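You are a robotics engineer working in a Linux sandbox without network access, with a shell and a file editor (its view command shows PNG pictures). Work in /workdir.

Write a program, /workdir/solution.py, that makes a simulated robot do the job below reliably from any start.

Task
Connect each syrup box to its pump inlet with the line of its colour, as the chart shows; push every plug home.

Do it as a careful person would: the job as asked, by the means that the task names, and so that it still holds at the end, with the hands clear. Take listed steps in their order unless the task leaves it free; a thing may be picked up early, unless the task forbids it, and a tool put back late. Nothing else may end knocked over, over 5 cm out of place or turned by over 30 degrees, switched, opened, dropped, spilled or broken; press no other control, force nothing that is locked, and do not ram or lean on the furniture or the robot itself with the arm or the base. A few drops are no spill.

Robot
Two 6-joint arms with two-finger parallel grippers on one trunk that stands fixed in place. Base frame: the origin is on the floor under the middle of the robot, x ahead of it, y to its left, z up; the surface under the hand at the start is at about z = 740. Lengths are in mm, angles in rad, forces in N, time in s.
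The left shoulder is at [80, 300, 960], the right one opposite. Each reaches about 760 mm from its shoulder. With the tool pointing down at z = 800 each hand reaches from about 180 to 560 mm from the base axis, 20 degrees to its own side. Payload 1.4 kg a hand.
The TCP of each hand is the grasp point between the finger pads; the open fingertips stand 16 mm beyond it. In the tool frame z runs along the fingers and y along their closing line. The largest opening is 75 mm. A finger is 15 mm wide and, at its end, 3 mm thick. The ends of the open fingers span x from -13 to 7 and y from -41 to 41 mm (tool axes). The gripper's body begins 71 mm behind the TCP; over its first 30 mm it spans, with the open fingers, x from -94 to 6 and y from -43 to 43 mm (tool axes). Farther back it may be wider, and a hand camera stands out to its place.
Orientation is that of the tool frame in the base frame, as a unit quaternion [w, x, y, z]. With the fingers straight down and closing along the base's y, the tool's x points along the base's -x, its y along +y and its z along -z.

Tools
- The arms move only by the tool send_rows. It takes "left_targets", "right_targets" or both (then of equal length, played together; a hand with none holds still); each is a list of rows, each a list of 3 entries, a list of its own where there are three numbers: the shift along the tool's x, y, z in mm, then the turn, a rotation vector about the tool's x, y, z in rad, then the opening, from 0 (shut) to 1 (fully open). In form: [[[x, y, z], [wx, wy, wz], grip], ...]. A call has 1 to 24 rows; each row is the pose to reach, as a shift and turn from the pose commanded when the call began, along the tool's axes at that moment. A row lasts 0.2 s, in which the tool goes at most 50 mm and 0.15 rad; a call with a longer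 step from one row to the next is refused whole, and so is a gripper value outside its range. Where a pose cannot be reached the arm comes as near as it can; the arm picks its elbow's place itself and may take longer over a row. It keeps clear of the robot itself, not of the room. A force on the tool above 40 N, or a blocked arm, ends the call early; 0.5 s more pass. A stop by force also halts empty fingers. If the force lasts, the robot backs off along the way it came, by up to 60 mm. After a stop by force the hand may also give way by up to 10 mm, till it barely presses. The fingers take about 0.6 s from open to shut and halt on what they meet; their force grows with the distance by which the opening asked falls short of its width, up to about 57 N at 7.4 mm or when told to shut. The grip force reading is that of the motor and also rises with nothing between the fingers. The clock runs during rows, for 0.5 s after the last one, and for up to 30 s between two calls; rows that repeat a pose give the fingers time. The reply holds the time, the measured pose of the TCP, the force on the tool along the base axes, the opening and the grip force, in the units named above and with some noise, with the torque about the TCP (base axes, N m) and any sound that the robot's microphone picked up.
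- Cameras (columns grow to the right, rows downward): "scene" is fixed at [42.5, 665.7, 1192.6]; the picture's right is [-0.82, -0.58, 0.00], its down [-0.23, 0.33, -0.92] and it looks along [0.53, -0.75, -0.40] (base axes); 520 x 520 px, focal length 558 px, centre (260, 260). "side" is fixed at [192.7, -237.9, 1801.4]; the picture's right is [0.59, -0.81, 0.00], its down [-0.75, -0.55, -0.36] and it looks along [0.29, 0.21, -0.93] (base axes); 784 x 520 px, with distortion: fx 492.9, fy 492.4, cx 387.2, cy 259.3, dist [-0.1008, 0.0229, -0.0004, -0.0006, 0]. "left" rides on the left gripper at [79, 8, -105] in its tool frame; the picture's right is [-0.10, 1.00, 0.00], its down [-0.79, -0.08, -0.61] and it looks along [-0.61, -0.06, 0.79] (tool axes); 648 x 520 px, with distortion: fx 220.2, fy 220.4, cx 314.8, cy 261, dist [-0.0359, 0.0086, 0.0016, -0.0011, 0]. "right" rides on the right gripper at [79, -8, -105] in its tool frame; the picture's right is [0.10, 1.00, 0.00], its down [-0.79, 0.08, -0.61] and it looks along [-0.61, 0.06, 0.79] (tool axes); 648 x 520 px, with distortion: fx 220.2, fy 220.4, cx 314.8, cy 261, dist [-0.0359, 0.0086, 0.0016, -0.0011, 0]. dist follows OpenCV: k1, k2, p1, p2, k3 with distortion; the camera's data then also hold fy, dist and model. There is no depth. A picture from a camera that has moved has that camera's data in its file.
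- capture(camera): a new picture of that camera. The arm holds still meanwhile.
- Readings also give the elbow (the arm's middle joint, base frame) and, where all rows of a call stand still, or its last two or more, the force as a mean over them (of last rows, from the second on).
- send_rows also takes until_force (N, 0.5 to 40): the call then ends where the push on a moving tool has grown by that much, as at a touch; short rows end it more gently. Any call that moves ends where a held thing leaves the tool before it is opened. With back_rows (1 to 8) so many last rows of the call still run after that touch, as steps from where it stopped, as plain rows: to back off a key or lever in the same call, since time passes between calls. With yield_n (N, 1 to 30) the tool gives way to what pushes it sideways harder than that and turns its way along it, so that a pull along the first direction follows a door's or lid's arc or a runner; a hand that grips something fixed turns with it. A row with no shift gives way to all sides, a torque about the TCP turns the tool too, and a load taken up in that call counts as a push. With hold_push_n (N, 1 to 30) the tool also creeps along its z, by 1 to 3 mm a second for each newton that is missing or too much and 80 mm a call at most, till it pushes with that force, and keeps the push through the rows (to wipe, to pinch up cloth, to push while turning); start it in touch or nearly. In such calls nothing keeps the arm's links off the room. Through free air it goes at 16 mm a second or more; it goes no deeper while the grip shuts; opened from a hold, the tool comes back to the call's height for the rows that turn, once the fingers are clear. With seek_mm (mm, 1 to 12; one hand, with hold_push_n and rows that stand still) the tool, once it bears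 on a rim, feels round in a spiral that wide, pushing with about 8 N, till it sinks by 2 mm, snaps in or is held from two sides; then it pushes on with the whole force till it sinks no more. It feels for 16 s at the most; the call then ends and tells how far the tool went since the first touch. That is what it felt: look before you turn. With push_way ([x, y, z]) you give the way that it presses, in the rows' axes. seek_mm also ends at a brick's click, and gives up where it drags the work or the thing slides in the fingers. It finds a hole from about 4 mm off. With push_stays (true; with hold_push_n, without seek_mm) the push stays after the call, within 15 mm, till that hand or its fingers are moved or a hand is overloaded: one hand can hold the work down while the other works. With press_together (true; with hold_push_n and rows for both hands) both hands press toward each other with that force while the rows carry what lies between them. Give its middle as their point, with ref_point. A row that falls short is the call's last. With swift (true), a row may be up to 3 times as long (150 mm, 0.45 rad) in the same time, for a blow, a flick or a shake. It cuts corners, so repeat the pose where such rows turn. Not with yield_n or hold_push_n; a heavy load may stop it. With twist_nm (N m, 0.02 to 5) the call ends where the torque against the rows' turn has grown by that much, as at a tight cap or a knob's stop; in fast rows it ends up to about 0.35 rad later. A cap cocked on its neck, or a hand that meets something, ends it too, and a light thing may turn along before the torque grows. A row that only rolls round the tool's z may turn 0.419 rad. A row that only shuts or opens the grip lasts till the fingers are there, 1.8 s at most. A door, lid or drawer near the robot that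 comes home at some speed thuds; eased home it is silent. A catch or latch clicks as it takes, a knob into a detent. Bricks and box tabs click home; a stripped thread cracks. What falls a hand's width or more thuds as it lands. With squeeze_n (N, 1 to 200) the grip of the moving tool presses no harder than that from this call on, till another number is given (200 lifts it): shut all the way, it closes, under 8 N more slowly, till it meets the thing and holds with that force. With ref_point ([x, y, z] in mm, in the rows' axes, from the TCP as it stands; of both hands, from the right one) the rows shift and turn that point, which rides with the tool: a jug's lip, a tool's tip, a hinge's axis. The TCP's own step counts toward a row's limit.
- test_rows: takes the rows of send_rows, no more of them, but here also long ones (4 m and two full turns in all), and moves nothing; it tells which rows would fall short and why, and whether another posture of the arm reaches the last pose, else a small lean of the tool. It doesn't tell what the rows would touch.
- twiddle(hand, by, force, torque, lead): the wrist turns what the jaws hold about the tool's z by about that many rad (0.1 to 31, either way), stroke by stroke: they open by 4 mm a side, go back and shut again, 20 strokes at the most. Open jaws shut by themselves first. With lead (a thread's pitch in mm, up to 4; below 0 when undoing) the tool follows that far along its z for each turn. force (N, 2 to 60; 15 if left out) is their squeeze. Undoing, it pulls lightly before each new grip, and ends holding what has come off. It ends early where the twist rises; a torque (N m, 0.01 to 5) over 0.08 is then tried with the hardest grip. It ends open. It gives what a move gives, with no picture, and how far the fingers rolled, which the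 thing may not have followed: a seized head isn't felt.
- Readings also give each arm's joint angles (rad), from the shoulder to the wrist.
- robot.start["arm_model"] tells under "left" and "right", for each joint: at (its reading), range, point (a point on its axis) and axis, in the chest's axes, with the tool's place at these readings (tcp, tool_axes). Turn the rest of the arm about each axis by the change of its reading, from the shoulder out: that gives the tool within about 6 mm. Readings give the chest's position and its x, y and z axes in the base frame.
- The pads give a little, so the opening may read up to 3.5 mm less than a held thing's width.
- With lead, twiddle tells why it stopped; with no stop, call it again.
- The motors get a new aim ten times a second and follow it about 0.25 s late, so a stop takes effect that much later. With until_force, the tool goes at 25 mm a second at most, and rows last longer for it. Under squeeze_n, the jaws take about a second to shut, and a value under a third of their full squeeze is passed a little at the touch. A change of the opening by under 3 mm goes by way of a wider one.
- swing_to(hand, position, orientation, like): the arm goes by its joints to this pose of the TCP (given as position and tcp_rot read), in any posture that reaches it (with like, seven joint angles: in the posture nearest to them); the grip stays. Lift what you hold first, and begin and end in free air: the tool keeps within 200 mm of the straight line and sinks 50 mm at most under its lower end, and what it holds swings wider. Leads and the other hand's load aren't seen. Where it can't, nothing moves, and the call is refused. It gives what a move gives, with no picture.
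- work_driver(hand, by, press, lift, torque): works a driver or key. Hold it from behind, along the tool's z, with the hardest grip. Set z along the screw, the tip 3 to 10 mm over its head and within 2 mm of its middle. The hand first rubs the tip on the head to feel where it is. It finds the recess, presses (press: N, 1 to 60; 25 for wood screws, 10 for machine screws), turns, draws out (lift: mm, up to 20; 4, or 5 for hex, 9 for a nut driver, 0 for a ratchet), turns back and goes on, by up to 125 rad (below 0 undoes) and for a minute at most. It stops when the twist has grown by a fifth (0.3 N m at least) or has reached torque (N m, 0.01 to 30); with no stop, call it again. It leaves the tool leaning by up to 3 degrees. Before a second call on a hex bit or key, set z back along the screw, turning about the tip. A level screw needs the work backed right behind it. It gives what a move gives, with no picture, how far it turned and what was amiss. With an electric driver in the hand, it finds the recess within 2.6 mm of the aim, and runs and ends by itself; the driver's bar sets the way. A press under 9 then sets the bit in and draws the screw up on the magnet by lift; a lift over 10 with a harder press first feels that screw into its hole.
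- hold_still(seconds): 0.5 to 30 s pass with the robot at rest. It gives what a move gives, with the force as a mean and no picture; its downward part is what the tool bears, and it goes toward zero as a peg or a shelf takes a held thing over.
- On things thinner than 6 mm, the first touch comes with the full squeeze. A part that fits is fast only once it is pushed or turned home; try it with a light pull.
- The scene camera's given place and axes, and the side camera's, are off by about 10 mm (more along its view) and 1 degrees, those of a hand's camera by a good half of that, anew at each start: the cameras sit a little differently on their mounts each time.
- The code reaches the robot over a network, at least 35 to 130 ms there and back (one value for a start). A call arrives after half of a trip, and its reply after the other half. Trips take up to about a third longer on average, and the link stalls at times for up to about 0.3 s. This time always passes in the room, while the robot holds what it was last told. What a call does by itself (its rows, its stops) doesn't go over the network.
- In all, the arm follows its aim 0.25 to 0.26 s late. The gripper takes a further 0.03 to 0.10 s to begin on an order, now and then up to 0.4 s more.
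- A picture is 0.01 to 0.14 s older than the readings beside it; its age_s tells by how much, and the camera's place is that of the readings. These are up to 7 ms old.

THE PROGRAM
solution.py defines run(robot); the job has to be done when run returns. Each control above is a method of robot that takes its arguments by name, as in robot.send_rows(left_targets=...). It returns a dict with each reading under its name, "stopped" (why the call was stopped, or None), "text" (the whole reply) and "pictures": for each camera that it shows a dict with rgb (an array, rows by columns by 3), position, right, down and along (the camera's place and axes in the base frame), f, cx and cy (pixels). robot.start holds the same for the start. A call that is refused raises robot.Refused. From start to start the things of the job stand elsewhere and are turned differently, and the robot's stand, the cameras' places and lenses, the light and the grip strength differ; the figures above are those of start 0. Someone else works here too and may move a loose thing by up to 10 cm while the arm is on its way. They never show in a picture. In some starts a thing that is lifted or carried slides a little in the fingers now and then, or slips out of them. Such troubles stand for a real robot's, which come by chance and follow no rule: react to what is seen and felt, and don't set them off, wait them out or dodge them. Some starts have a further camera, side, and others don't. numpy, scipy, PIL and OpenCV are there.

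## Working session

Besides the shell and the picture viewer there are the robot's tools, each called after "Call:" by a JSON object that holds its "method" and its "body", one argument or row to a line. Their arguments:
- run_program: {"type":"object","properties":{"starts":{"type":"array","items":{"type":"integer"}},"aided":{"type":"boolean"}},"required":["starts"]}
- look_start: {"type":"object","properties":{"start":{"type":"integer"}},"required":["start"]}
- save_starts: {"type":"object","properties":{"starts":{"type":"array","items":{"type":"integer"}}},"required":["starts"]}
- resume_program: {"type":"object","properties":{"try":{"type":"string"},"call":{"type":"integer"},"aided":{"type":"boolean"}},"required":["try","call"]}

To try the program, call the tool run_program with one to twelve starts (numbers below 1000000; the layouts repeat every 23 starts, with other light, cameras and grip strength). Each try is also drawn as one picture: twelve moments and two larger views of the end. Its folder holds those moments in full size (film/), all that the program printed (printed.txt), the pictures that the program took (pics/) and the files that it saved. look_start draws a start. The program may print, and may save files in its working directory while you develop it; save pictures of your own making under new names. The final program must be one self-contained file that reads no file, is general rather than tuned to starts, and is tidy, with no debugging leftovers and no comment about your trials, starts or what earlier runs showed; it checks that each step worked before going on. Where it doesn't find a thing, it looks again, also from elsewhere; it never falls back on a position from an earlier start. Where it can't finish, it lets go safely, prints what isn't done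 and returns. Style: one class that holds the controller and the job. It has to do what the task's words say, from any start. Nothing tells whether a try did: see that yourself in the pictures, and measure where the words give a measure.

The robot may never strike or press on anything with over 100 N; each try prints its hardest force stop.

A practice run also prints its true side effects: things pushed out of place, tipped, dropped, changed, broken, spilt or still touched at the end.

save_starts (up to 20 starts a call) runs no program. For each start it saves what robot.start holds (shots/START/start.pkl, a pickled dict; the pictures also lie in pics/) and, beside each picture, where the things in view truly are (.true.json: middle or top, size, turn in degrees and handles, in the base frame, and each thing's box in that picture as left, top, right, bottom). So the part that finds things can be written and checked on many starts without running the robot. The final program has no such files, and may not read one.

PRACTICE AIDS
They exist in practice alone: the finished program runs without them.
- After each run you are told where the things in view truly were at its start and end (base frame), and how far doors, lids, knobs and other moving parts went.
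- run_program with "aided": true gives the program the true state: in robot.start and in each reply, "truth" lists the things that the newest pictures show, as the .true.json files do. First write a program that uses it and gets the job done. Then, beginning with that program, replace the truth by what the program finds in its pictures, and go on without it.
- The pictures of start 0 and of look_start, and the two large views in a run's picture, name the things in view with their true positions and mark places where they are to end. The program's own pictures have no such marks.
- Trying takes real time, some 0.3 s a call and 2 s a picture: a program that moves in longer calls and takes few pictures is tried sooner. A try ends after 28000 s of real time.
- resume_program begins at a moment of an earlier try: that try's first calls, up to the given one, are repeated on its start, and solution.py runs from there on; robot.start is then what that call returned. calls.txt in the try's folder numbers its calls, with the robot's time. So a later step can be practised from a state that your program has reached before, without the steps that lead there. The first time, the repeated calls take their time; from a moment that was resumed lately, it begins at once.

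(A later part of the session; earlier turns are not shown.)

View /workdir/tmp/a.jpg

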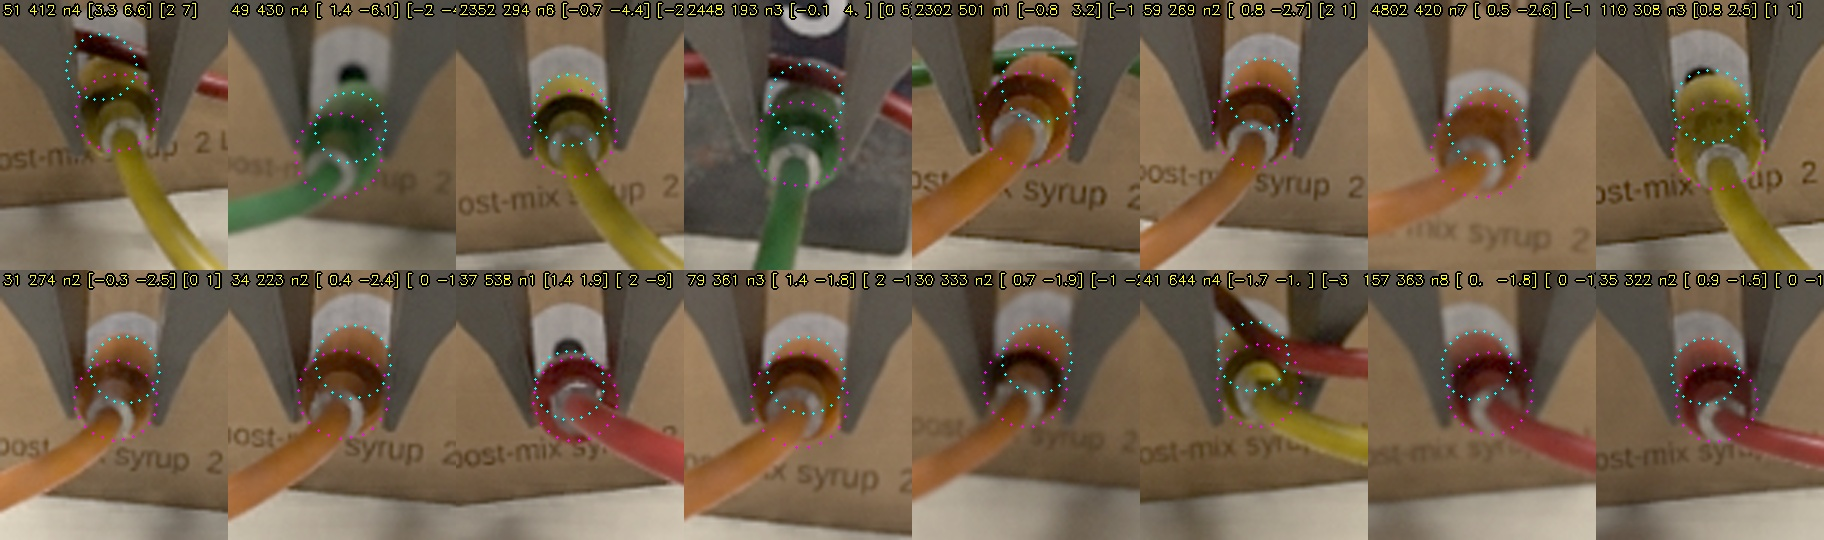

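```bash
cd /workdir && cat t_hold11.py && cat parts/6handle.py
```

```text
from t_hold10 import *
import itertools,time,multiprocessing as mp
DEG=S.DEG;Y=S.Y;Z=S.Z;BARREL_END=15;FERRULE_END=-27
cv2.setNumThreads(1)
def make(wf=.4,wf0=0.,wk=.5,pr=.01,py=.02,pyy=.02,px=.015,pz=.005,rk=(1.7,3.8,6.0),sk=.9,ka=90,fe=-27,fa=49):
  def measure_hold(view, pitch=False):
        self=J
        held, (position, turn) = view.arm.held, view.tool
        axis, middle = self.unit(held.axis * [1, 0, 1]), held.centre * [1, 0, 1]
        frame = np.array([axis, Y, np.cross(axis, Y)])
        shifts = np.moveaxis(np.mgrid[-18:13:3.0, -4.8:4.9:0.4, -12:12.1:0.4], 0, 3)
        def rim(name, along, span, *radii):
            angles = np.linspace(-span, span, span // 7 + 2) * DEG
            spokes = np.outer(np.cos(angles), frame[2]) + np.outer(np.sin(angles), Y)
            centres = position + (middle + along * axis + shifts @ frame) @ turn.T
            return [self.sample(view.maps[name], self.project(view, centres + radius * spokes[:, None, None, None] @ turn.T)) for radius in radii]
        inner, outer = rim("pale", -BARREL_END, 145, 7.9, 9.3)
        rear = np.tanh((outer - inner) / 0.9).mean(axis=0) - np.abs(shifts) @ [px, pyy, pz]
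        hose, metal, beyond = rim("pale", fe, ka, *rk)
        ferrule = wk * np.tanh((metal - np.maximum(hose, beyond)) / sk).mean(axis=0)
        inner, outer = rim("grey", BARREL_END, fa, 8.0, 9.6)
        inner, outer = np.array([inner, outer]) / (np.percentile(outer[:,:,8:17,8:-8], 95) + 1)
        front = (wf if pitch else wf0) * (np.tanh((outer - inner) / 0.4) - 4 * np.clip(inner - 0.5, 0, 1)).mean(axis=0)
        sight = (view.arm.camera[0] - middle) @ frame.T
        options = []
        for slant in np.mgrid[-12:13, -24:29].reshape(2, -1).T:
            hidden = 0.4 * slant[1] < 4 + 2 * BARREL_END * sight[2] / sight[0]
            scores = (rear + np.roll(ferrule, np.round((-fe-15)/30 * slant).astype(int), (1, 2))
                      + (0.1*(wf if pitch else wf0) if hidden else np.roll(front, -slant, (1, 2))) - 0.4 * np.abs(slant) @ [py, pr])
            options.append((scores.max(), shifts.reshape(-1, 3)[scores.argmax()], 0.4 * np.r_[0, slant]))
        sc, shift, slant = max(options, key=lambda option: option[0])
        held.centre = middle + (shift + slant / 2) @ frame
        held.axis = self.unit(2 * BARREL_END * axis + slant @ frame)
        held.sc=sc
  return measure_hold
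def one(a):
    i,spec=a; c=D[i]; prep(c); fn=J.measure_hold if spec=='now' else eval('make(%s)'%spec)
    h=copy.deepcopy(c['views'][0].arm.held); F=np.array([h.axis,S.Y,np.cross(h.axis,S.Y)]); arm=c['views'][0].arm
    def err():
        if c['tip'] is None: return [np.nan]*3
        e=h.centre+31*h.axis-c['tip']; sight=h.centre-arm.camera[0]; d=e@h.axis
        return [d,*(F@(e-d*sight/(sight@h.axis)))[1:]]
    e=err(); hs=[]
    for v,p in zip(c['views'],(0,1)):
        h0=v.arm.held; v.arm.held=h; fn(v,p); v.arm.held=h0; e+=err(); hs.append(copy.deepcopy(h))
    return e+[57.3*x.axis@F[k] for x in hs for k in (1,2)],hs
D=data(ALL); D=[c for i,c in enumerate(D) if c['n']>2 or i%9==0 or c['n']==2 and i%2]
def draw(idx,R,E,both=False):
    ims=[];lab=[]
    for i in idx:
        c=D[i]; prep(c)
        for k in ((0,1) if both else (1,)):
            ims.append(crop(J,c['views'][k],R[i][1][k],None,3)); lab.append(c['run'][9:]+' %d n%d %s %s'%(c['pics'][k],c['n'],E[i,[4+3*k,5+3*k]].round(1) if c['tip'] is not None else '',E[i,9+2*k:11+2*k].round().astype(int)))
    mont(ims,'tmp/a.jpg',8,1,lab=lab)
if __name__=='__main__':
  for spec in sys.argv[1:]:
    t=time.time()
    with mp.Pool(2) as p: R=p.map(one,[(i,spec) for i in range(len(D))])
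    E=np.array([r[0] for r in R]); ok=~np.isnan(E[:,0]); many=np.array([c['n']>2 for c in D])
    print('--',spec,len(D),'%.0fs'%(time.time()-t))
    for nm,m in (('few',ok&~many),('many',ok&many)):
        e=E[m][:,3:]; print(nm,m.sum(),'med',np.median(e,0)); print('   std',e.std(0),'>2',(np.abs(e-np.median(E[ok][:,3:],0))>2).sum(0)[:6])
    pickle.dump((R,E),open('tmp/h11.pkl','wb'))
  draw(np.flatnonzero(~ok),R,E,True)
    # ---------------------------------------------------------------- handling

    def look_for(self, arm, plug):
        """Looks for a plug close by; gives the picture, and the plug as it lies now or None."""
        view = self.look(arm, search=True)
        self.map_table(view)
        near = [(seen.quality - np.linalg.norm(seen.centre - plug.centre) / 100, seen)
                for seen in self.find_plugs(view, plug.colour)
                if seen.quality > 0.75 and np.linalg.norm(seen.centre - plug.centre) < 130]
        barrel = self.project(view, plug.centre + np.outer(range(-12, 13, 4), plug.axis))
        log(' look_for', self.robot.n, self.sample(view.maps["white"], barrel).mean().round(2), [(p.centre - plug.centre, round(self.heading_of(p.axis) / DEG), round(p.quality, 2), round(p.fit, 2)) for _, p in near])
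        if self.sample(view.maps["white"], barrel).mean() < 0.4:  # hidden or shaded, not gone
            near.append((0.85, plug))
        return view, max(near, key=lambda pair: pair[0])[1] if near else None

    def hover(self, plug, port, grasp):
        """Goes over a plug and looks at it; gives it as it lies now, and a grasp or None."""
        arm = grasp.arm
        for _ in range(3):
            arm.opening = grasp.opening
            if not self.travel(arm, self.grasp_pose(plug, grasp, HOVER)):
                break
            view, plug = self.look_for(arm, plug)
            if plug and not self.has_room(plug, grasp, 0):
                grasp = self.choose_grasp(plug, port, [arm])
            if not (plug and grasp):
                break
            (here, turn), (there, wanted) = self.pose(arm), self.grasp_pose(plug, grasp, HOVER)
            if (np.linalg.norm(there - here) < 30
                    and np.linalg.norm(self.turn_of(turn.T @ wanted)) < 0.4):
                self.mind_hoses(view, plug, grasp)
                return plug, grasp
        return plug, None

    def mind_hoses(self, view, plug, grasp):
        """Narrows a grasp, or keeps it over the hoses, if any lie where the fingers come down.

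        From under a hose that crosses its nozzle, the plug is to be drawn out backward.
        """
        lines = sum(view.loose[colour] for colour in COLOURS if colour != plug.colour)
        position, turn = self.grasp_pose(plug, grasp, 3)
        along = self.squared(plug, grasp)[1]
        asides = np.outer((1, -1), np.arange(10, grasp.opening / 2 + 5)).ravel()
        spots = (position + turn @ TIP + asides[:, None, None] * np.cross(Z, along)
                 + np.arange(-6, 9, 2)[:, None] * grasp.sense * along)
        shares = self.sample(lines, self.project(view, spots)).mean(axis=1)
        free = np.abs(asides[shares > 0.2]).min(initial=99)
        if free < 99:
            grasp.opening = 26 + 17 * abs(grasp.skew)
        grasp.height = OVER_HOSES if free < 15 else ON_TABLE
        if free < 99: log('  hoses', free)
        over = plug.centre + np.mgrid[12:34:3, 0:36:3].T @ [plug.axis, Z]
        grasp.covered = self.sample(lines, self.project(view, over)).mean() > 0.05
        log('  cover', self.sample(lines, self.project(view, over)).mean().round(2))

    def clasp(self, plug, grasp):
        """Lowers the fingers round a plug; they stay shut only if they hold its barrel alone."""
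        arm = grasp.arm
        rise = 11 * abs(np.sin(grasp.lean))
        for height in (grasp.height, OVER_HOSES + (grasp.height > 0) * 2):
            self.move(arm, self.grasp_pose(plug, grasp, height + rise), pace=6, learn=False)
            width = self.grip(arm, 0)
            log('  clasp', self.robot.n, G(grasp), height, (self.pose(arm)[0] - self.grasp_pose(plug, grasp, height + rise)[0]) @ self.turn(self.heading_of(plug.axis) * Z), 'width', width)
            if HELD_WIDTH[0] < width < HELD_WIDTH[1]:
                position, turn = self.pose(arm)
                if height == ON_TABLE:
                    position[2] = TABLE + rise - (turn @ TIP)[2]
                centre, axis = self.squared(plug, grasp)
                arm.held = Record(colour=plug.colour, lay=plug,
                                  centre=(centre - position) @ turn * [1, 0, 1],
                                  axis=self.unit(axis @ turn * [1, 0, 1]))
                break
            self.grip(arm, grasp.opening)
            if width < HELD_WIDTH[0]:
                break

    def pick(self, plug, port, grasp):
        """Picks up a plug; gives the grasp that holds it, or None."""
        plug, grasp = self.hover(plug, port, grasp)
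        if not grasp:
            return None
        arm, close = grasp.arm, self.grasp_pose(plug, grasp, 26)
        arm.opening = 3  # shut fingers come down between hanging hoses, and then part them
        if self.move(arm, close, pace=20) and np.linalg.norm(self.pose(arm)[0] - close[0]) < 16:
            self.grip(arm, grasp.opening)
            self.clasp(plug, grasp)
        else: log('  not lowered', self.pose(arm)[0] - close[0])
        rising = [self.grasp_pose(plug, grasp, height) for height in (8, 50)]
        drawn = [(position - 25 * plug.axis, turn) for position, turn in rising]
        if arm.held and grasp.covered and all(self.fits(arm, pose, 17, 0) for pose in drawn):
            self.move(arm, *drawn, pace=12)
        else:
            self.move(arm, rising[-1], pace=18)
        return grasp if self.holds(arm) else None

    def holds(self, arm):
        return bool(arm.held) and self.reading[arm.name + "_opening"] > HELD_WIDTH[0]

    def let_go(self, arm, retreat):
        """Opens the fingers and draws them back."""
        self.grip(arm, 30)
        arm.held = None
        position, turn = self.pose(arm)
        self.move(arm, (position + retreat, turn), pace=15)

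    def set_down(self, arm, port):
        """Lays what the hand holds on the table, if it can where it suits its port."""
        spot = self.choose_spot(arm, port) if self.holds(arm) else None
        log(' set_down', self.robot.n, spot and (spot.centre, round(self.heading_of(spot.axis) / DEG)), self.reading[arm.name + '_opening'])
        if spot:
            position, turn = self.held_pose(arm.held, spot.centre, spot.axis)
            self.travel(arm, (position + 35 * Z, turn))
            port.spots.append(spot.centre)
        self.lower(arm)

    def lower(self, arm):
        """Lays what the hand holds straight down."""
        position, turn = self.pose(arm)
        lowest = min((turn @ TIP)[2], (turn @ arm.held.centre)[2] - BARREL_RADIUS)
        for height in (0, 15, 30):
            pose = np.r_[position[:2], TABLE + height - lowest], turn
            if self.reading[arm.name + "_opening"] > 2 and self.fits(arm, pose, 30, 2):
                self.move(arm, pose, pace=12, learn=False)
                break
        self.let_go(arm, 45 * Z)

    def tug(self, port, end):
        """Pinches a line near an end that cannot be taken, and draws that into the open."""
        hose, grasp = self.choose_pinch(port.colour, end) or (None, None)
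        log('TUG', self.robot.n, port.colour, end, hose and (hose.centre, grasp.arm.name, grasp.tilt, grasp.lean))
        if not hose:
            return
        arm = grasp.arm
        self.failed.append((hose.centre, None))
        self.make_way(arm, hose.centre)
        arm.opening = grasp.opening
        if not self.travel(arm, self.grasp_pose(hose, grasp, HOVER)):
            return
        view, asides = self.look(arm), np.arange(-24, 25)
        spots = hose.centre + np.outer(asides, np.cross(Z, hose.axis))
        shares = self.sample(view.maps[port.colour], self.project(view, spots + 4 * Z))
        scores = np.convolve(shares, np.ones(7) / 7, "same") - np.abs(asides) / 100
        hose.centre = spots[scores.argmax()]
        log('  hose', asides[scores.argmax()], scores.max().round(2))
        if scores.max() < 0.4 or not self.has_room(hose, grasp, -2):
            return
        self.move(arm, self.grasp_pose(hose, grasp, 30), self.grasp_pose(hose, grasp, ON_TABLE),
                  pace=12, learn=False)
        if self.grip(arm, 0) > 2:
            log('  width', self.reading[arm.name + '_opening'], self.haul(hose.centre, end, port)[-1])
            self.draw(arm, self.haul(hose.centre, end, port))
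        self.let_go(arm, 55 * Z)

    def draw(self, arm, corners):
        """Draws a pinched hose on step by step, no further than it follows, and lays it down.

        The higher the hand goes, the more it leans toward its shoulder.
        """
        start, turn = self.pose(arm)
        for shift in np.vstack([np.linspace(a, b, int(np.linalg.norm(b - a) / 20) + 2)[1:]
                                for a, b in zip([0 * Z, *corners], corners)]):
            lean = self.unit(np.cross(start + shift - arm.points[0], Z)) * max(shift[2] - 60, 0)
            pose = start + shift, self.turn(lean / 250) @ turn
            if not (self.fits(arm, pose, 26, -3) and self.move(arm, pose, pace=20, learn=False)
                    and np.linalg.norm(self.pose(arm)[0] - pose[0]) < 15):
                log('  held back', shift, self.pose(arm)[0] - pose[0])
                break
        low = np.r_[self.pose(arm)[0][:2], start[2] + 15], turn
        if self.fits(arm, low, 26, -3):
            self.move(arm, low, pace=15, learn=False)

    def measure_hold(self, view, pitch=False):
        """Finds how the plug lies between the fingers. Its barrel's rear face shows as a disc
        of deep colour; for its pitch, its front rim has to stand before a socket's pale ring."""
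        held, (position, turn) = view.arm.held, view.tool
        frame = np.array([held.axis, Y, np.cross(held.axis, Y)])
        middle = held.centre * [1, 0, 1]
        shifts = np.moveaxis(np.mgrid[-18:13:2.0, -1.5:1.6:0.3, -9:9.1:0.25], 0, 3)

        def rim(name, end, angles, radius):
            spokes = np.outer(np.cos(angles * DEG), frame[2]) + np.outer(np.sin(angles * DEG), Y)
            points = (middle + end * BARREL_END * held.axis + shifts @ frame
                      + radius * spokes[:, None, None, None])
            return self.sample(view.maps[name], self.project(view, position + points @ turn.T))

        inner, outer = (rim("pale", -1, np.linspace(-145, 145, 24), r) for r in (7.9, 9.3))
        rear = np.tanh((outer - inner) / 0.9).mean(axis=0)
        inner, outer = (rim("grey", 1, np.linspace(-49, 49, 11), r) for r in (8.0, 9.6))
        inner, outer = np.array([inner, outer]) / (np.percentile(outer, 95) + 1)
        front = (np.tanh((outer - inner) / 0.4) - 4 * np.clip(inner - 0.5, 0, 1)).mean(axis=0)
        rise = shifts[0, 0, :, 2] - shifts[0, 0, :, 2:]
        sight = (view.arm.camera[0] - middle) @ frame.T
        hidden = rise < 4 + 2 * BARREL_END * sight[2] / sight[0]
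        scores = (rear[..., None] + 0.4 * pitch * np.where(hidden, 0.1, front[:, :, None])
                  - 0.01 * np.abs(rise) - np.abs(shifts) @ [[0.015], [0], [0.005]])
        best = np.unravel_index(scores.argmax(), scores.shape)
        log('  hold', self.robot.n, shifts[best[:3]], rise[best[2:]], scores.max().round(2))
        held.centre = middle + (shifts[best[:3]] + Z * rise[best[2:]] / 2) @ frame
        held.axis = self.unit(2 * BARREL_END * held.axis + rise[best[2:]] * frame[2])

    def tip_offset(self, arm, port):
        """How deep the held plug's tip is in a port, and how far aside and above."""
        position, turn = self.pose(arm)
        tip = position + turn @ (arm.held.centre + NOZZLE_END * arm.held.axis)
        return (tip - self.socket(port.front, port.index)[0]) @ self.front(port.front)[1]

    def present(self, arm, port):
        """Holds the plug before its port, or beside it if that is hidden, and measures both."""
        arm.strain = np.zeros(6)
        for aside in (0, 70 * arm.side, -70 * arm.side):
            pose = self.port_pose(arm.held, port, 45, (aside, 10 + abs(aside) / 2))
            if not (self.travel(arm, pose) and self.holds(arm)):
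                return False
            self.loosen(port.front, 2, 0.02)
            view = self.look(arm, search=True)
            log(' present', self.robot.n, port.front in view.seen, self.state[self.slots[port.front]], H(self, arm))
            if port.front in view.seen:
                self.measure_hold(view)
                return self.serves(arm, port, arm.held) and (
                    abs(self.tip_offset(arm, port)[1]) < 35
                    or self.travel(arm, self.port_pose(arm.held, port, 45, (0, 10))))
        return False

    def line_up(self, arm, port, run_up):
        """Brings the plug's tip close before its port, looking as it goes.

        Gives False if the port is lost from sight or a caught line holds the hand back.
        """
        if not self.move(arm, self.port_pose(arm.held, port, 20), pace=20):
            return False
        for gap, gain, tolerance in ((11, 0.85, 4.0), (5, 0.55, 1.5)):
            for _ in range(4):
                if not self.land(arm, self.port_pose(arm.held, port, gap, AIM), run_up, gain):
                    return False
                astray = np.linalg.norm(self.tip_offset(arm, port)[1:] - AIM)
                if astray < tolerance:
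                    break
                log('  astray', self.tip_offset(arm, port).round())
            if astray > tolerance + 4:
                return False
            self.loosen(port.front, 0.5, 0.005)
            view = self.look(arm)
            log('  gap', gap, self.robot.n, port.front in view.seen, self.tip_offset(arm, port), arm.strain * 1000)
        self.measure_hold(view, pitch=True)
        return port.front in view.seen and self.holds(arm)

    def touch(self, arm, port, offset, run_up):
        """Runs the plug's tip against a socket, and so learns how far off the plug is held."""
        for _ in range(4):
            if not self.land(arm, self.port_pose(arm.held, port, -OVERRUN, offset), run_up, 0):
                return False
            depth = self.tip_offset(arm, port)[0]
            log('  peck', self.robot.n, offset, self.tip_offset(arm, port))
            sight = arm.held.centre - arm.camera[0]
            arm.held.centre = arm.held.centre - depth * sight / (sight @ arm.held.axis)
            if -2 < depth < OVERRUN - 1.7:
                break
        return self.holds(arm)

    def bear(self, arm, port, offset, force):
        """Pushes the held plug along its port with a force; gives its tip's offset then."""
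        pose = self.port_pose(arm.held, port, -self.tip_offset(arm, port)[0], offset)
        self.press(arm, pose, arm.held.centre + NOZZLE_END * arm.held.axis,
                   force * self.socket(port.front, port.index)[1])
        log('   F', force, self.tip_offset(arm, port), self.reading[arm.name + '_force'], self.snapped)
        return self.tip_offset(arm, port)

    def push(self, arm, port, offset, entered=False):
        """Pushes harder and harder till the plug snaps home; False if it would not go in."""
        depths, self.snapped = [self.tip_offset(arm, port)[0]], False
        forces = [*LIGHT_PUSHES, *HARD_PUSHES]
        while forces and len(depths) < 16 and self.holds(arm) and not self.snapped:
            if forces[0] in HARD_PUSHES and not entered:
                break
            depth, *aside = self.bear(arm, port, offset, forces[0])
            depths.append(depth)
            if forces[0] in HARD_PUSHES and depth < 4:
                break
            entered = entered or depth - depths[1] > 3.1
            offset = aside + np.clip(offset - aside, -2.5, 2.5)
            if depth - depths[-2] < 3.5:
                forces.pop(0)
        self.relax(arm)
        port.done = self.snapped
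        return entered or port.done

    def sticks(self, arm, port):
        """Whether the held plug withstands a light pull."""
        before = self.tip_offset(arm, port)
        after = self.bear(arm, port, before[1:], -2.5)
        self.relax(arm)
        return before[0] - after[0] < 4.5

    def leave(self, arm, port):
        """Lets go of a plug in its port; a box may have slid back under the push."""
        port.filled = True
        self.follow(port, self.tip_offset(arm, port)[0] - NOZZLE_END + BARREL_END)
        self.let_go(arm, 30 * Z - 12 * self.socket(port.front, port.index)[1])

    def follow(self, port, slide):
        if port.front != "pump":
            way = self.socket(port.front)[1]
            self.state[self.slots[port.front]][:2] += max(slide, 0) * way[:2]
            self.loosen(port.front, 5, 0.08)

    def plug_in(self, arm, port):
        """Feels for the socket with the held plug and pushes it in, or else draws it back."""
        if not self.present(arm, port):
            return
        run_up = self.run_up(arm, self.port_pose(arm.held, port, 0),
                             arm.held.centre + NOZZLE_END * arm.held.axis,
                             self.socket(port.front, port.index)[1])
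        lined_up, drift = False, np.zeros(2)
        for count, wanted in enumerate(AIM + PECKS, 1):
            offset = wanted - lined_up * drift
            if not ((lined_up or self.line_up(arm, port, run_up))
                    and self.touch(arm, port, offset, run_up)):
                break
            drift[0] = 0.7 * np.clip(self.tip_offset(arm, port)[1] - offset[0], -8, 8)
            gave_way = self.push(arm, port, offset)
            depth = self.tip_offset(arm, port)[0]
            if port.done or gave_way and self.sticks(arm, port) or not self.holds(arm):
                return self.leave(arm, port)
            lined_up = not gave_way and count % 5 > 0 and abs(drift[0]) < 3
            if gave_way:
                self.follow(port, depth)
                if not self.present(arm, port):
                    break
        self.move(arm, self.port_pose(arm.held, port, 45), pace=12)

    def pull_out(self, arm, port):
        """Draws a plug that has not latched out of its port; False if the front came along."""
        self.move(arm, self.port_pose(arm.held, port, 16), pace=6)
        self.loosen(port.front, 10, 0.05)
        seen = port.front in self.look(arm, search=True).seen
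        log('  pull_out', self.robot.n, seen, self.tip_offset(arm, port), self.state[self.slots[port.front]])
        return seen and self.tip_offset(arm, port)[0] < -4

    def push_home(self, port):
        """Takes hold of a plug that sticks in its port, and pushes it home.

        If it will not go, a hose may be caught under it: then it is laid down to begin anew.
        """
        arm = max(self.arms.values(), key=lambda arm: arm.side * self.seat(port)[0][1])
        held = self.ideal_hold(port.colour)
        log('HANDLE', self.robot.n, self.reading['clock'], port.colour, port.front, 'push_home')
        self.make_way(arm, self.seat(port)[0])
        arm.opening = 32
        if not self.travel(arm, self.port_pose(held, port, 15, (0, 45))):
            return
        self.loosen(port.front, 2, 0.02)
        plug = self.plug_at(self.look(arm), port)
        log('  at', plug.fit, plug.centre - self.seat(port)[0])
        position, turn = self.held_pose(held, plug.centre - 3 * plug.axis, self.seat(port)[1])
        port.filled, over = plug.fit > SEEN, (position + 25 * Z, turn)
        if not (port.filled and self.move(arm, over, (position, turn), pace=10)):
            return
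        if HELD_WIDTH[0] < self.grip(arm, 0) < HELD_WIDTH[1] + 1:
            arm.held, held.lay = held, plug
            self.push(arm, port, self.tip_offset(arm, port)[1:], entered=True)
            port.pushes += 1
            port.filled = port.done or port.pushes % 2 == 0 or not self.pull_out(arm, port)
        if port.filled:
            self.let_go(arm, 30 * Z - 12 * plug.axis)
        else:
            self.set_down(arm, port)
```

```bash
cd /workdir && cat parts/5plan.py && cat parts/7job.py
```

```text
    # ---------------------------------------------------------------- planning

    def hand_shape(self, arm, joints, opening):
        """Centres and radii of balls that stand for a hand, and for the plug in it."""
        position, turn, pivots, _ = self.forward(arm, joints + self.offsets(arm, joints))
        half = opening / 2
        edges = np.vstack([np.linspace((-13, half + 3, 16), (-55, half + 18, -36), 8),
                           np.linspace((-55, half + 18, -36), (-94, half + 28, -57), 6),
                           np.linspace((-55, half + 4, -36), (-94, half + 8, -57), 6),
                           np.linspace((-20, half + 15, -22), (-44, half + 30, -62), 5),
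                           np.linspace((6, half + 3, 16), (8, half + 31, -62), 8),
                           np.linspace((-94, 0, -71), (-94, 43, -71), 3),
                           list(itertools.product((-94, -44, 6), [43], (-71, -101)))])
        balls = [(*point, 0) for point in np.vstack([edges, edges * [1, -1, 1]])]
        balls += [(*WRIST, 36), (*WRIST + 36 * Z, 36), (*arm.camera[0], 26), (35, 0, -105, 12)]
        if arm.held:
            balls += [(*arm.held.centre + along * arm.held.axis, 0) for along in (-25, 12)]
        balls = np.array(balls)
        wrist = position + turn @ WRIST
        shaft = self.unit(pivots[4] - wrist)
        lid = 85 * shaft + 30 * SPOKES[::3, 1:] @ [turn[:, 2], np.cross(shaft, turn[:, 2])]
        return (np.vstack([position + balls[:, :3] @ turn.T, wrist + 55 * shaft, wrist + lid]),
                np.r_[balls[:, 3], 34, [9] * len(lid)])

    def clearance(self, arm, joints, opening):
        """How far a hand keeps from boxes, pump and seated plugs, and its body from the table."""
        centres, radii = self.hand_shape(arm, joints, opening)
        blocks = [(name, SIZES[name] * [0.5, 0, 0.5], SIZES[name] / 2) for name in self.found]
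        blocks += [(port.front, (-22, INLET_PITCH * (2 - port.index), SOCKET_HEIGHT), (22, 9, 9))
                   for port in self.ports if port.done]
        least = np.min((centres[:, 2] - radii - TABLE)[radii > 0])
        for name, middle, half in blocks:
            foot, axes = self.front(name)
            out = np.abs((centres - foot) @ axes - middle) - half
            gaps = np.linalg.norm(np.maximum(out, 0), axis=1) + np.minimum(out.max(axis=1), 0)
            least = min(least, np.min(gaps - radii))
        return least

    def fits(self, arm, pose, opening, room, margin=0.0):
        """Whether the hand reaches a pose and has room there."""
        joints = self.joints_for(arm, pose, margin) if arm.side * pose[0][1] > -200 else None
        return joints is not None and self.clearance(arm, joints, opening) > room

    def travel(self, arm, goal):
        """Goes to a pose by the lowest way that keeps clear; False if it did not get there."""
        start, last = self.pose(arm), self.joints_for(arm, goal)
        if last is None:
            return False
        opening = max(arm.opening, self.reading[arm.name + "_opening"])
        room = min(22, *(self.clearance(arm, joints, opening) for joints in (arm.joints, last))) - 2
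        ways = [[self.joints_for(arm, (np.r_[place[:2] - back * X[:2], TABLE + height], turn))
                 for place, turn in (start, goal) if place[2] < TABLE + height - 10 or back]
                for height, back in itertools.product((HOVER, 120, 190, 260), (0, 40, 80))]
        for way in sorted(ways, key=lambda way: sum(joints is None for joints in way)):
            way = [joints for joints in way if joints is not None] + [last]
            path = [joints for a, b in zip([arm.joints, *way], way)
                    for joints in self.steps(arm, a, b, 20)]
            if all(self.clearance(arm, joints, opening) > room for joints in path):
                if arm.held:
                    return self.carry(arm, path)
                return self.drive(arm, way) and self.lag(arm, last) < MOST_LAG
        log(' NO WAY', self.robot.n, start[0], goal[0], room)
        return False

    def carry(self, arm, path):
        """Takes a plug along a path in short legs, and gives up where a caught line holds it."""
        lag = 0
        while path and lag < arm.leash:
            count = 3 if lag < 12 else 1
            leg, path = path[:count], path[count:]
            if not self.drive(arm, leg, CARRY_PACE):
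                return False
            lag = self.lag(arm, leg[-1])
            if lag > 12: log('  lag', round(lag))
        if lag >= arm.leash: log('  held back', self.robot.n, round(lag))
        return lag < arm.leash

    def squared(self, plug, grasp):
        """Centre and axis of a lying plug once fingers that close askew have turned it."""
        axis = self.level(self.heading_of(plug.axis) + grasp.skew)
        return plug.centre + 7 * (axis - plug.axis), axis

    def grasp_pose(self, plug, grasp, height):
        """The pose with the fingertips round a lying plug and so high over the table."""
        centre, axis = self.squared(plug, grasp)
        heading = self.heading_of(grasp.sense * axis)
        turn = self.attitude(heading, grasp.tilt, grasp.lean)
        up = -self.attitude(heading, 0, grasp.lean)[:, 2]
        tips = centre - GRASP_BEHIND * grasp.tilt / TILT * self.level(heading)
        return tips + up * (TABLE + height - tips[2]) / up[2] - turn @ TIP, turn

    def ideal_hold(self, colour):
        turn = self.attitude(0, TILT)
        return Record(colour=colour, axis=X @ turn,
                      centre=TIP + np.array([GRASP_BEHIND, 0, BARREL_RADIUS]) @ turn)

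    def held_pose(self, held, centre, axis):
        """The pose that brings a held plug to a place, with the fingers closing level."""
        aside = self.unit(np.cross(Z, axis)) * np.sign(held.axis @ [-1, 0, 1])
        turn = (np.c_[axis, aside, np.cross(axis, aside)]
                @ np.array([held.axis, Y, np.cross(held.axis, Y)]))
        return centre - turn @ held.centre, turn

    def port_pose(self, held, port, gap, offset=(0, 0)):
        """The pose with a held plug's tip so far before a port, and aside and above by offset."""
        mouth, way = self.socket(port.front, port.index)
        shift = self.front(port.front)[1] @ [-gap - NOZZLE_END, *offset]
        return self.held_pose(held, mouth + shift, way)

    def serves(self, arm, port, held=None):
        """Whether an arm can push a plug home, held as it is or else as it should be."""
        if not held and port.front != "pump" and arm.side * self.seat(port)[0][1] < -100:
            return False
        room, margin = (-2, 0.0) if held else (-30, 0.04)
        held = held or self.ideal_hold(port.colour)
        return all(self.fits(arm, self.port_pose(held, port, gap), 17, room, margin)
                   for gap in (BARREL_END - NOZZLE_END, 20))

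    def has_room(self, plug, grasp, spare=2.0):
        """Whether the hand can come down for a grasp, with so much to spare."""
        room = spare + (2 if grasp.opening > 30 else -1)
        return all(self.fits(grasp.arm, self.grasp_pose(plug, grasp, height), grasp.opening,
                             room, spare / 100) for height in (0, 35, HOVER))

    def choose_grasp(self, plug, port, arms):
        """The best way to pick up a plug; it is direct if it serves to push the plug home."""
        options = []
        for arm in arms:
            serves, far_over = self.serves(arm, port), arm.side * plug.centre[1] < -150
            for sense, tilt, lean, (skew, opening) in itertools.product(
                    (1, -1), (TILT, *OTHER_TILTS), (0, 10, -10, 20, -20, 30, -30),
                    ((0, 33), (0, 26), (13, 35), (-13, 35), (26, 39), (-26, 39))):
                direct = serves and sense == 1 and tilt == TILT and abs(lean) < 30
                cost = ((abs(lean) + abs(skew)) / 30 + abs(lean) // 30 + (opening < 30) / 2
                        + 0.9 * far_over + 2.5 * self.setbacks(plug, (arm.name, sense)))
                if not direct:
                    cost += 3 + abs(tilt / DEG - 25) / 50 + (sense < 0) + (not serves) / 2
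                options.append(Record(arm=arm, sense=sense, tilt=tilt, lean=lean * DEG,
                                      skew=skew * DEG, opening=opening, direct=direct, cost=cost))
        beyond = set()
        for grasp in sorted(options, key=lambda option: option.cost):
            kind = grasp.arm.name, grasp.sense, grasp.tilt, grasp.skew
            if not (grasp.lean or kind in beyond
                    or self.fits(grasp.arm, self.grasp_pose(plug, grasp, 0), 0, -np.inf, -0.2)):
                beyond.add(kind)
            if kind not in beyond and self.has_room(plug, grasp):
                return grasp
        return None

    def choose_pinch(self, colour, end):
        """A free stretch of hose near a line's end and a grasp for it, or None."""
        own = cv2.GaussianBlur(self.ground[colour], (0, 0), 1.5)
        dx, dy = np.gradient(own)
        across = np.arctan2(*(cv2.GaussianBlur(product, (0, 0), 4)
                              for product in (2 * dx * dy, dx * dx - dy * dy))) / 2
        costs = self.distance(GRID, end) + 400 * self.crowding(colour)
        for centre, _ in self.failed:
            costs += 60 * (self.distance(GRID, centre) < 25)
        for port in self.ports:
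            if port.done or port.filled:
                costs += 120 * (self.distance(GRID, self.seat(port)[0] - 50 * X) < 55)
        out = self.row() - GRID[..., 0]
        cells = np.argwhere((own > 0.55) & (self.distance(GRID, end) > 45)
                            & (out > 15) & (out < EDGE - 5))
        arms = sorted(self.arms.values(), key=lambda arm: -arm.side * end[1])
        for cell, lean, arm, sense, tilt in itertools.product(
                sorted(map(tuple, cells), key=lambda cell: costs[cell])[:600:10],
                (0, 0.3, -0.3), arms, (1, -1), (0.0, 0.4)):
            hose = Record(centre=GRID[cell], axis=self.level(across[cell] + np.pi / 2))
            grasp = Record(arm=arm, sense=sense, tilt=tilt, lean=lean, skew=0.0, opening=26)
            if self.has_room(hose, grasp, 4):
                return hose, grasp
        return None

    def haul(self, pinch, end, port):
        """Corners of the way, counted from a pinch, that brings a line's end into the open."""
        middle = self.row() - 130
        if self.row() - end[0] > EDGE:  # it hangs down, and is lifted over the other lines
            aside = np.sign(self.seat(port)[0][1] - pinch[1]) * Y
            top = (middle - pinch[0]) * X + 210 * Z
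            return [60 * Z, top, top + 180 * aside, top + 110 * aside - 180 * Z]
        beyond_end = np.linalg.norm(pinch - end) > 130 or abs(middle - end[0]) < 45
        goal = pinch + 60 * beyond_end * self.unit(pinch - end) + (middle - end[0]) * X
        return [20 * Z, [np.clip(goal[0], middle - 70, middle + 60), goal[1], TABLE + 28] - pinch]

    def setbacks(self, plug, way=None):
        """How often picking has failed at this plug's place, in one way or in any."""
        return sum(np.linalg.norm(centre - plug.centre) < 20 and way in (None, tried)
                   for centre, tried in self.failed)

    def crowding(self, colour):
        """How much of the other lines lies round each cell of the grid."""
        return cv2.GaussianBlur(sum(self.ground[other] for other in COLOURS if other != colour),
                                (0, 0), 10 / GRID_STEP)

    def on_grid(self, values, points):
        return self.sample(values, (np.atleast_2d(points) - GRID[0, 0])[:, 1::-1] / GRID_STEP)

    def choose_spot(self, arm, port):
        """A free place to lay the held plug, where it can be taken so as to be pushed home."""
        lay = arm.held.lay
        here = lay.centre if port.front == "pump" else self.pose(arm)[0]
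        backs, ys, twists = np.mgrid[50:191:20, -540:541:20, -45:46:15].reshape(3, -1)
        centres = np.c_[self.row() - backs, ys, np.full(len(ys), TABLE + BARREL_RADIUS)]
        # Once a plug is let go, its springy hose turns it most of the way back into line.
        trails = (centres - lay.centre + 150 * lay.axis)[:, :2]
        laid, sprung = (self.level(self.heading_of(trails.T) + share * twists * DEG)
                        for share in (1, 0.15))
        costs = (self.distance(centres, here) / 150
                 + self.distance(centres, self.seat(port)[0]) / 400
                 + np.maximum(150 - np.linalg.norm(trails, axis=1), 0) / 100
                 + (twists / 150) ** 2 - (laid - sprung)[:, 0] / 5)
        if port.front != "pump":  # laid beyond the pump, a line winds round the others
            seat = self.seat(port)[0][1]
            costs += np.maximum(np.abs(ys - seat) - abs(here[1] - seat) - 60, 0) / 25
        crowding = self.crowding(port.colour)
        for along in (-25, 0, 25):
            costs += 8 * self.on_grid(crowding, centres + along * sprung)
        for centre in port.spots:
            costs += 2 * (self.distance(centres, centre) < 45)
        for other in self.ports:
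            if other.colour == port.colour and other.done:
                spans = self.distance(centres - 100 * laid, self.seat(other)[0] - 100 * X)
                costs += np.maximum(spans - (LINE_LENGTH - 150), 0) / 10
        grasps = [Record(arm=taker, sense=1, tilt=TILT, lean=0.0, skew=skew)
                  for taker in self.arms.values() if self.serves(taker, port)
                  for skew in (0.3, -0.3)]
        costs += 20 * np.all([grasp.arm.side * ys < -170 for grasp in grasps], axis=0)
        halfway, limit = None, np.inf
        for i in np.argsort(costs)[:2000]:
            if costs[i] > limit:
                break
            spot, then = (Record(centre=centres[i], axis=axes[i]) for axes in (laid, sprung))
            position, turn = self.held_pose(arm.held, spot.centre, spot.axis)
            if not all(self.fits(arm, (position + up * Z, turn), 30, 10, 0.02) for up in (12, 35)):
                continue
            if any(self.fits(grasp.arm, self.grasp_pose(then, grasp, 0), 35, 8, 0.06)
                   for grasp in grasps):
                return spot
            if not halfway and self.distance(spot.centre, lay.centre) > 100:
                halfway, limit = spot, costs[i] + 4
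        return halfway

    def row(self):
        """The x of the row of fronts."""
        return np.median([self.front(name)[0][0] for name in self.found])

    # --------------------------------------------------------------------- job

    def station(self, arm, x, y, z, heading, tilt):
        """Goes to a place over the table; y and heading (in degrees) count toward its side."""
        return self.travel(arm, (np.array([x, arm.side * y, z], float),
                                 self.attitude(arm.side * heading * DEG, tilt * DEG)))

    def make_way(self, arm, *places):
        """Takes the other hand aside if an arm is to go far over to its side."""
        for other in self.arms.values():
            reach = max(other.side * place[1] for place in places)
            if other is not arm and other.side * self.pose(other)[0][1] < reach + 280:
                self.station(other, 340, min(reach + 320, 500), 940, 0, 15)

    def look_from(self, arm, *place):
        if self.station(arm, *place) and arm.opening < 75:
            self.grip(arm, 75)
        view = self.look(arm, search=True)
        self.map_table(view)
        return view

    def survey(self):
        """Calibrates the cameras, finds boxes and pump, and reads the chart."""
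        for arm in self.arms.values():
            self.rest(arm)
            self.station(arm, *APART)
        for arm in self.arms.values():
            for place in SURVEY:
                if self.calibrate_mount(self.snap(arm)):
                    break
                self.station(arm, *place)
        for attempt, places in enumerate((SURVEY, FARTHER_OUT, SURVEY)):
            for arm in self.arms.values():
                for place in places:
                    self.look_from(arm, *place)
                if "pump" in self.found:
                    x, y, _ = self.front("pump")[0]
                    self.look_from(arm, x - 80, 230, 830, 0, 38)
                    if not self.inlets():
                        aside = max(arm.side * (y - 80), 40) + 50 * attempt
                        self.read_chart(self.look_from(arm, x - 50, aside, 1090, 0, 60))
                self.station(arm, *APART)
            if self.inlets() and len(self.found) == len(FRONTS):
                break
        for colour, inlet in (self.inlets() or {}).items():
            self.ports += [Record(colour=colour, front=front, index=index, done=False,
                                  filled=False, missed=0, tries=0, guesses=0, pushes=0, spots=[])
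                           for front, index in ((colour, 2), ("pump", inlet))
                           if colour in self.found]

    def check_port(self, views, port):
        """Notes whether a plug sticks in a port; one that is seen to be gone is to do again."""
        centre = self.seat(port)[0]
        fits = [self.plug_at(view, port).fit for view in views
                if port.front in view.seen and np.linalg.norm(centre - view.eye) < 520
                and self.in_sight(view, self.plug_corners(*self.seat(port)), view.hand).all()]
        if fits:
            port.filled = max(fits) > SEEN
            port.missed = port.missed + 1 if port.done and max(fits) < 0.12 else 0
            if port.missed: log('  missed', port.colour, port.front, fits)
            if port.missed > 1:
                port.done = False

    def scan(self, outlook):
        """Looks over the table with both hands; gives each loose plug with its port."""
        views = [self.look_from(arm, self.row() + outlook[0], *outlook[1:])
                 for arm in sorted(self.arms.values(), key=lambda arm: self.pose(arm)[0][2])]
        for port in self.ports:
            self.check_port(views, port)
        pairs = []
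        for colour in COLOURS:
            self.ground[colour] = np.max(
                [self.sample(view.loose[colour], self.project(view, GRID + 4 * Z))
                 * (view.arm.side * GRID[..., 1] > -80) for view in views], axis=0)
            ports = [port for port in self.ports
                     if port.colour == colour and not (port.done or port.filled)]
            if not ports:
                continue
            seen = [plug for view in views for plug in self.find_plugs(view, colour)]
            plugs = []
            for plug in sorted(seen, key=lambda plug: plug.distance / 2000 - plug.quality):
                if plug.quality > LIKELY and all(
                        np.linalg.norm(plug.centre - other.centre) > 25 for other in plugs):
                    plugs.append(plug)
            plugs = plugs[:len(ports)]
            order = min(itertools.permutations(ports), key=lambda order: sum(
                (plug.centre[1] - self.seat(port)[0][1]) ** 2 for plug, port in zip(plugs, order)))
            pairs += zip(plugs, order)
        return pairs

    def rank(self, plug, port, grasp, others):
        """How late a plug should be taken.

        First come plugs that other lines might push off the table or against a front, or drag
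        under the plugs in the pump. Else the work goes from the pump outward: a line's box end
        drags its pump end under the others, and a connected line hangs before the inner boxes.
        """
        out = self.row() - plug.centre[0]
        at_edge = np.clip((out - 160) / 50, 0, 1)
        cost = (5 * self.on_grid(self.crowding(plug.colour), plug.centre - 8 * plug.axis)[0]
                + 6 * max(1.2 - plug.quality, 0) - 1.5 * (out < 80))
        if grasp and grasp.direct:
            cost += 4 * sum(np.all(np.abs(other.centre - self.seat(port)[0] + 30 * X)[:2] < 65)
                            for other, _ in others)
        ys = {name: self.front(name)[0][1] for name in self.found}
        ends = [plug] + [other for other, _ in others if other.colour == plug.colour]
        at_pump = np.clip((235 - abs(ends[-1].centre[1] - ys["pump"])) / 10, 0, 15)
        if port.front == "pump":
            cost += min(grasp.cost, 1.0) if grasp else 3.0
            return cost - max(5 * at_edge, at_pump - 7)
        low, high = sorted((ys[port.front], ys["pump"]))
        cost += 2 + (grasp.cost if grasp else 4.5) - 1.5 * at_edge - 6 * (out > EDGE - 5)
        cost += 5 * any(low < ys[its.front] < high for _, its in others)
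        return cost + 8 if len(ends) > 1 else cost - bool(grasp) * at_pump

    def choose(self, pairs):
        """The plug to take next, with its port and its grasp; with none, its line is tugged."""
        options = []
        for plug, port in pairs:
            setbacks = self.setbacks(plug)
            if setbacks > 6:
                continue
            hanging = plug.quality < SURE and self.row() - plug.centre[0] > EDGE
            arms = [] if hanging or setbacks in (3, 5) else self.arms.values()
            grasp = self.choose_grasp(plug, port, arms)
            others = [(other, its) for other, its in pairs if other is not plug]
            cost = self.rank(plug, port, grasp, others) + 1.5 * port.tries + 2 * setbacks
            log('   ?', plug.colour, port.front, plug.centre.round(), round(self.heading_of(plug.axis) / DEG), round(plug.quality, 2), G(grasp), round(cost, 1))
            options.append((cost, plug, port, grasp))
        return min(options, key=lambda option: option[0])[1:] if options else None

    def handle(self, plug, port, grasp):
        """Takes a plug and pushes it home, or else brings it where it is easier to take."""
        if not grasp:
            self.failed.append((plug.centre, None))
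            return self.tug(port, plug.centre)
        arm, way = grasp.arm, (grasp.arm.name, grasp.sense)
        log('HANDLE', self.robot.n, self.reading['clock'], plug.colour, port.front, G(grasp))
        self.make_way(arm, plug.centre, self.seat(port)[0])
        grasp = self.pick(plug, port, grasp)
        if not grasp: log(' PICK FAILED')
        if not (grasp and grasp.direct):
            self.failed.append((plug.centre, way))
        if grasp:
            arm.leash = min(LEAST_LAG + 5 * port.tries, MOST_LAG)
            port.tries += 1 if grasp.direct else 0.3
            if grasp.direct:
                self.plug_in(arm, port)
                log(' DONE' if port.done else ' INSERT FAILED', self.robot.n)
        if arm.held:
            self.set_down(arm, port)

    def fish(self, port, pairs):
        """Tugs at a line whose plug for a port is not found, far from its other end."""
        port.tries += 1
        line = GRID[(cv2.GaussianBlur(self.ground[port.colour], (0, 0), 1.5) > 0.5)
                    & (GRID[..., 0] < self.row())]
        others = [self.seat(other)[0] for other in self.ports
                  if other.colour == port.colour and other is not port]
        others += [plug.centre for plug, other in pairs
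                   if other.colour == port.colour and other is not port]
        if len(line):
            self.tug(port, line[np.linalg.norm(line - others[-1], axis=1).argmax()])

    def work(self):
        """Looks and acts by turns; where there is nothing to take, it looks from elsewhere."""
        idle = 0
        while self.reading["clock"] < TIME_LIMIT and idle < 5 * len(OUTLOOKS):
            pairs = self.scan(OUTLOOKS[idle % len(OUTLOOKS)])
            left = [port for port in self.ports if not port.done and port.pushes < 4]
            if not left and not any(port.missed for port in self.ports):
                return
            stuck = [port for port in left if port.filled and port.tries < 8]
            choice = None if stuck else self.choose(pairs)
            idle = 0 if stuck or choice else idle + 1
            if stuck:
                stuck[0].tries += 1
                self.push_home(stuck[0])
            elif choice:
                plug, port, grasp = choice
                port.guesses += plug.quality < SURE
                if plug.quality < SURE and port.guesses % 4 == 0:
                    self.fish(port, pairs)
                else:
                    self.handle(plug, port, grasp)
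            elif left and idle % len(OUTLOOKS) == 1 and idle > 1:
                self.fish(min(left, key=lambda port: port.tries), pairs)

    def finish(self):
        """Lets go, takes the hands clear and tells what is not done."""
        for arm in self.arms.values():
            if arm.held:
                self.lower(arm)
            elif arm.opening == 0:
                self.let_go(arm, 45 * Z)
            if self.pose(arm)[0][2] < TABLE + 150:
                self.station(arm, *APART)
        missing = [f"{name} front not found" for name in FRONTS if name not in self.found]
        if not self.inlets():
            missing.append("chart not read")
        missing += [f"{port.colour} line not home in the {port.front} socket"
                    for port in self.ports if not port.done]
        print("Not done: " + "; ".join(missing) if missing else "Every plug snapped home.")

    def run(self):
        try:
            self.survey()
            log((self.state[26:].reshape(6,3)*[1,1,57.3]).round().tolist(), self.inlets())
            self.work()
        except (self.robot.Refused, ValueError, LookupError, cv2.error) as error:
            log(traceback.format_exc())
            print(f"Stopped early: {error}")
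        self.finish()
```

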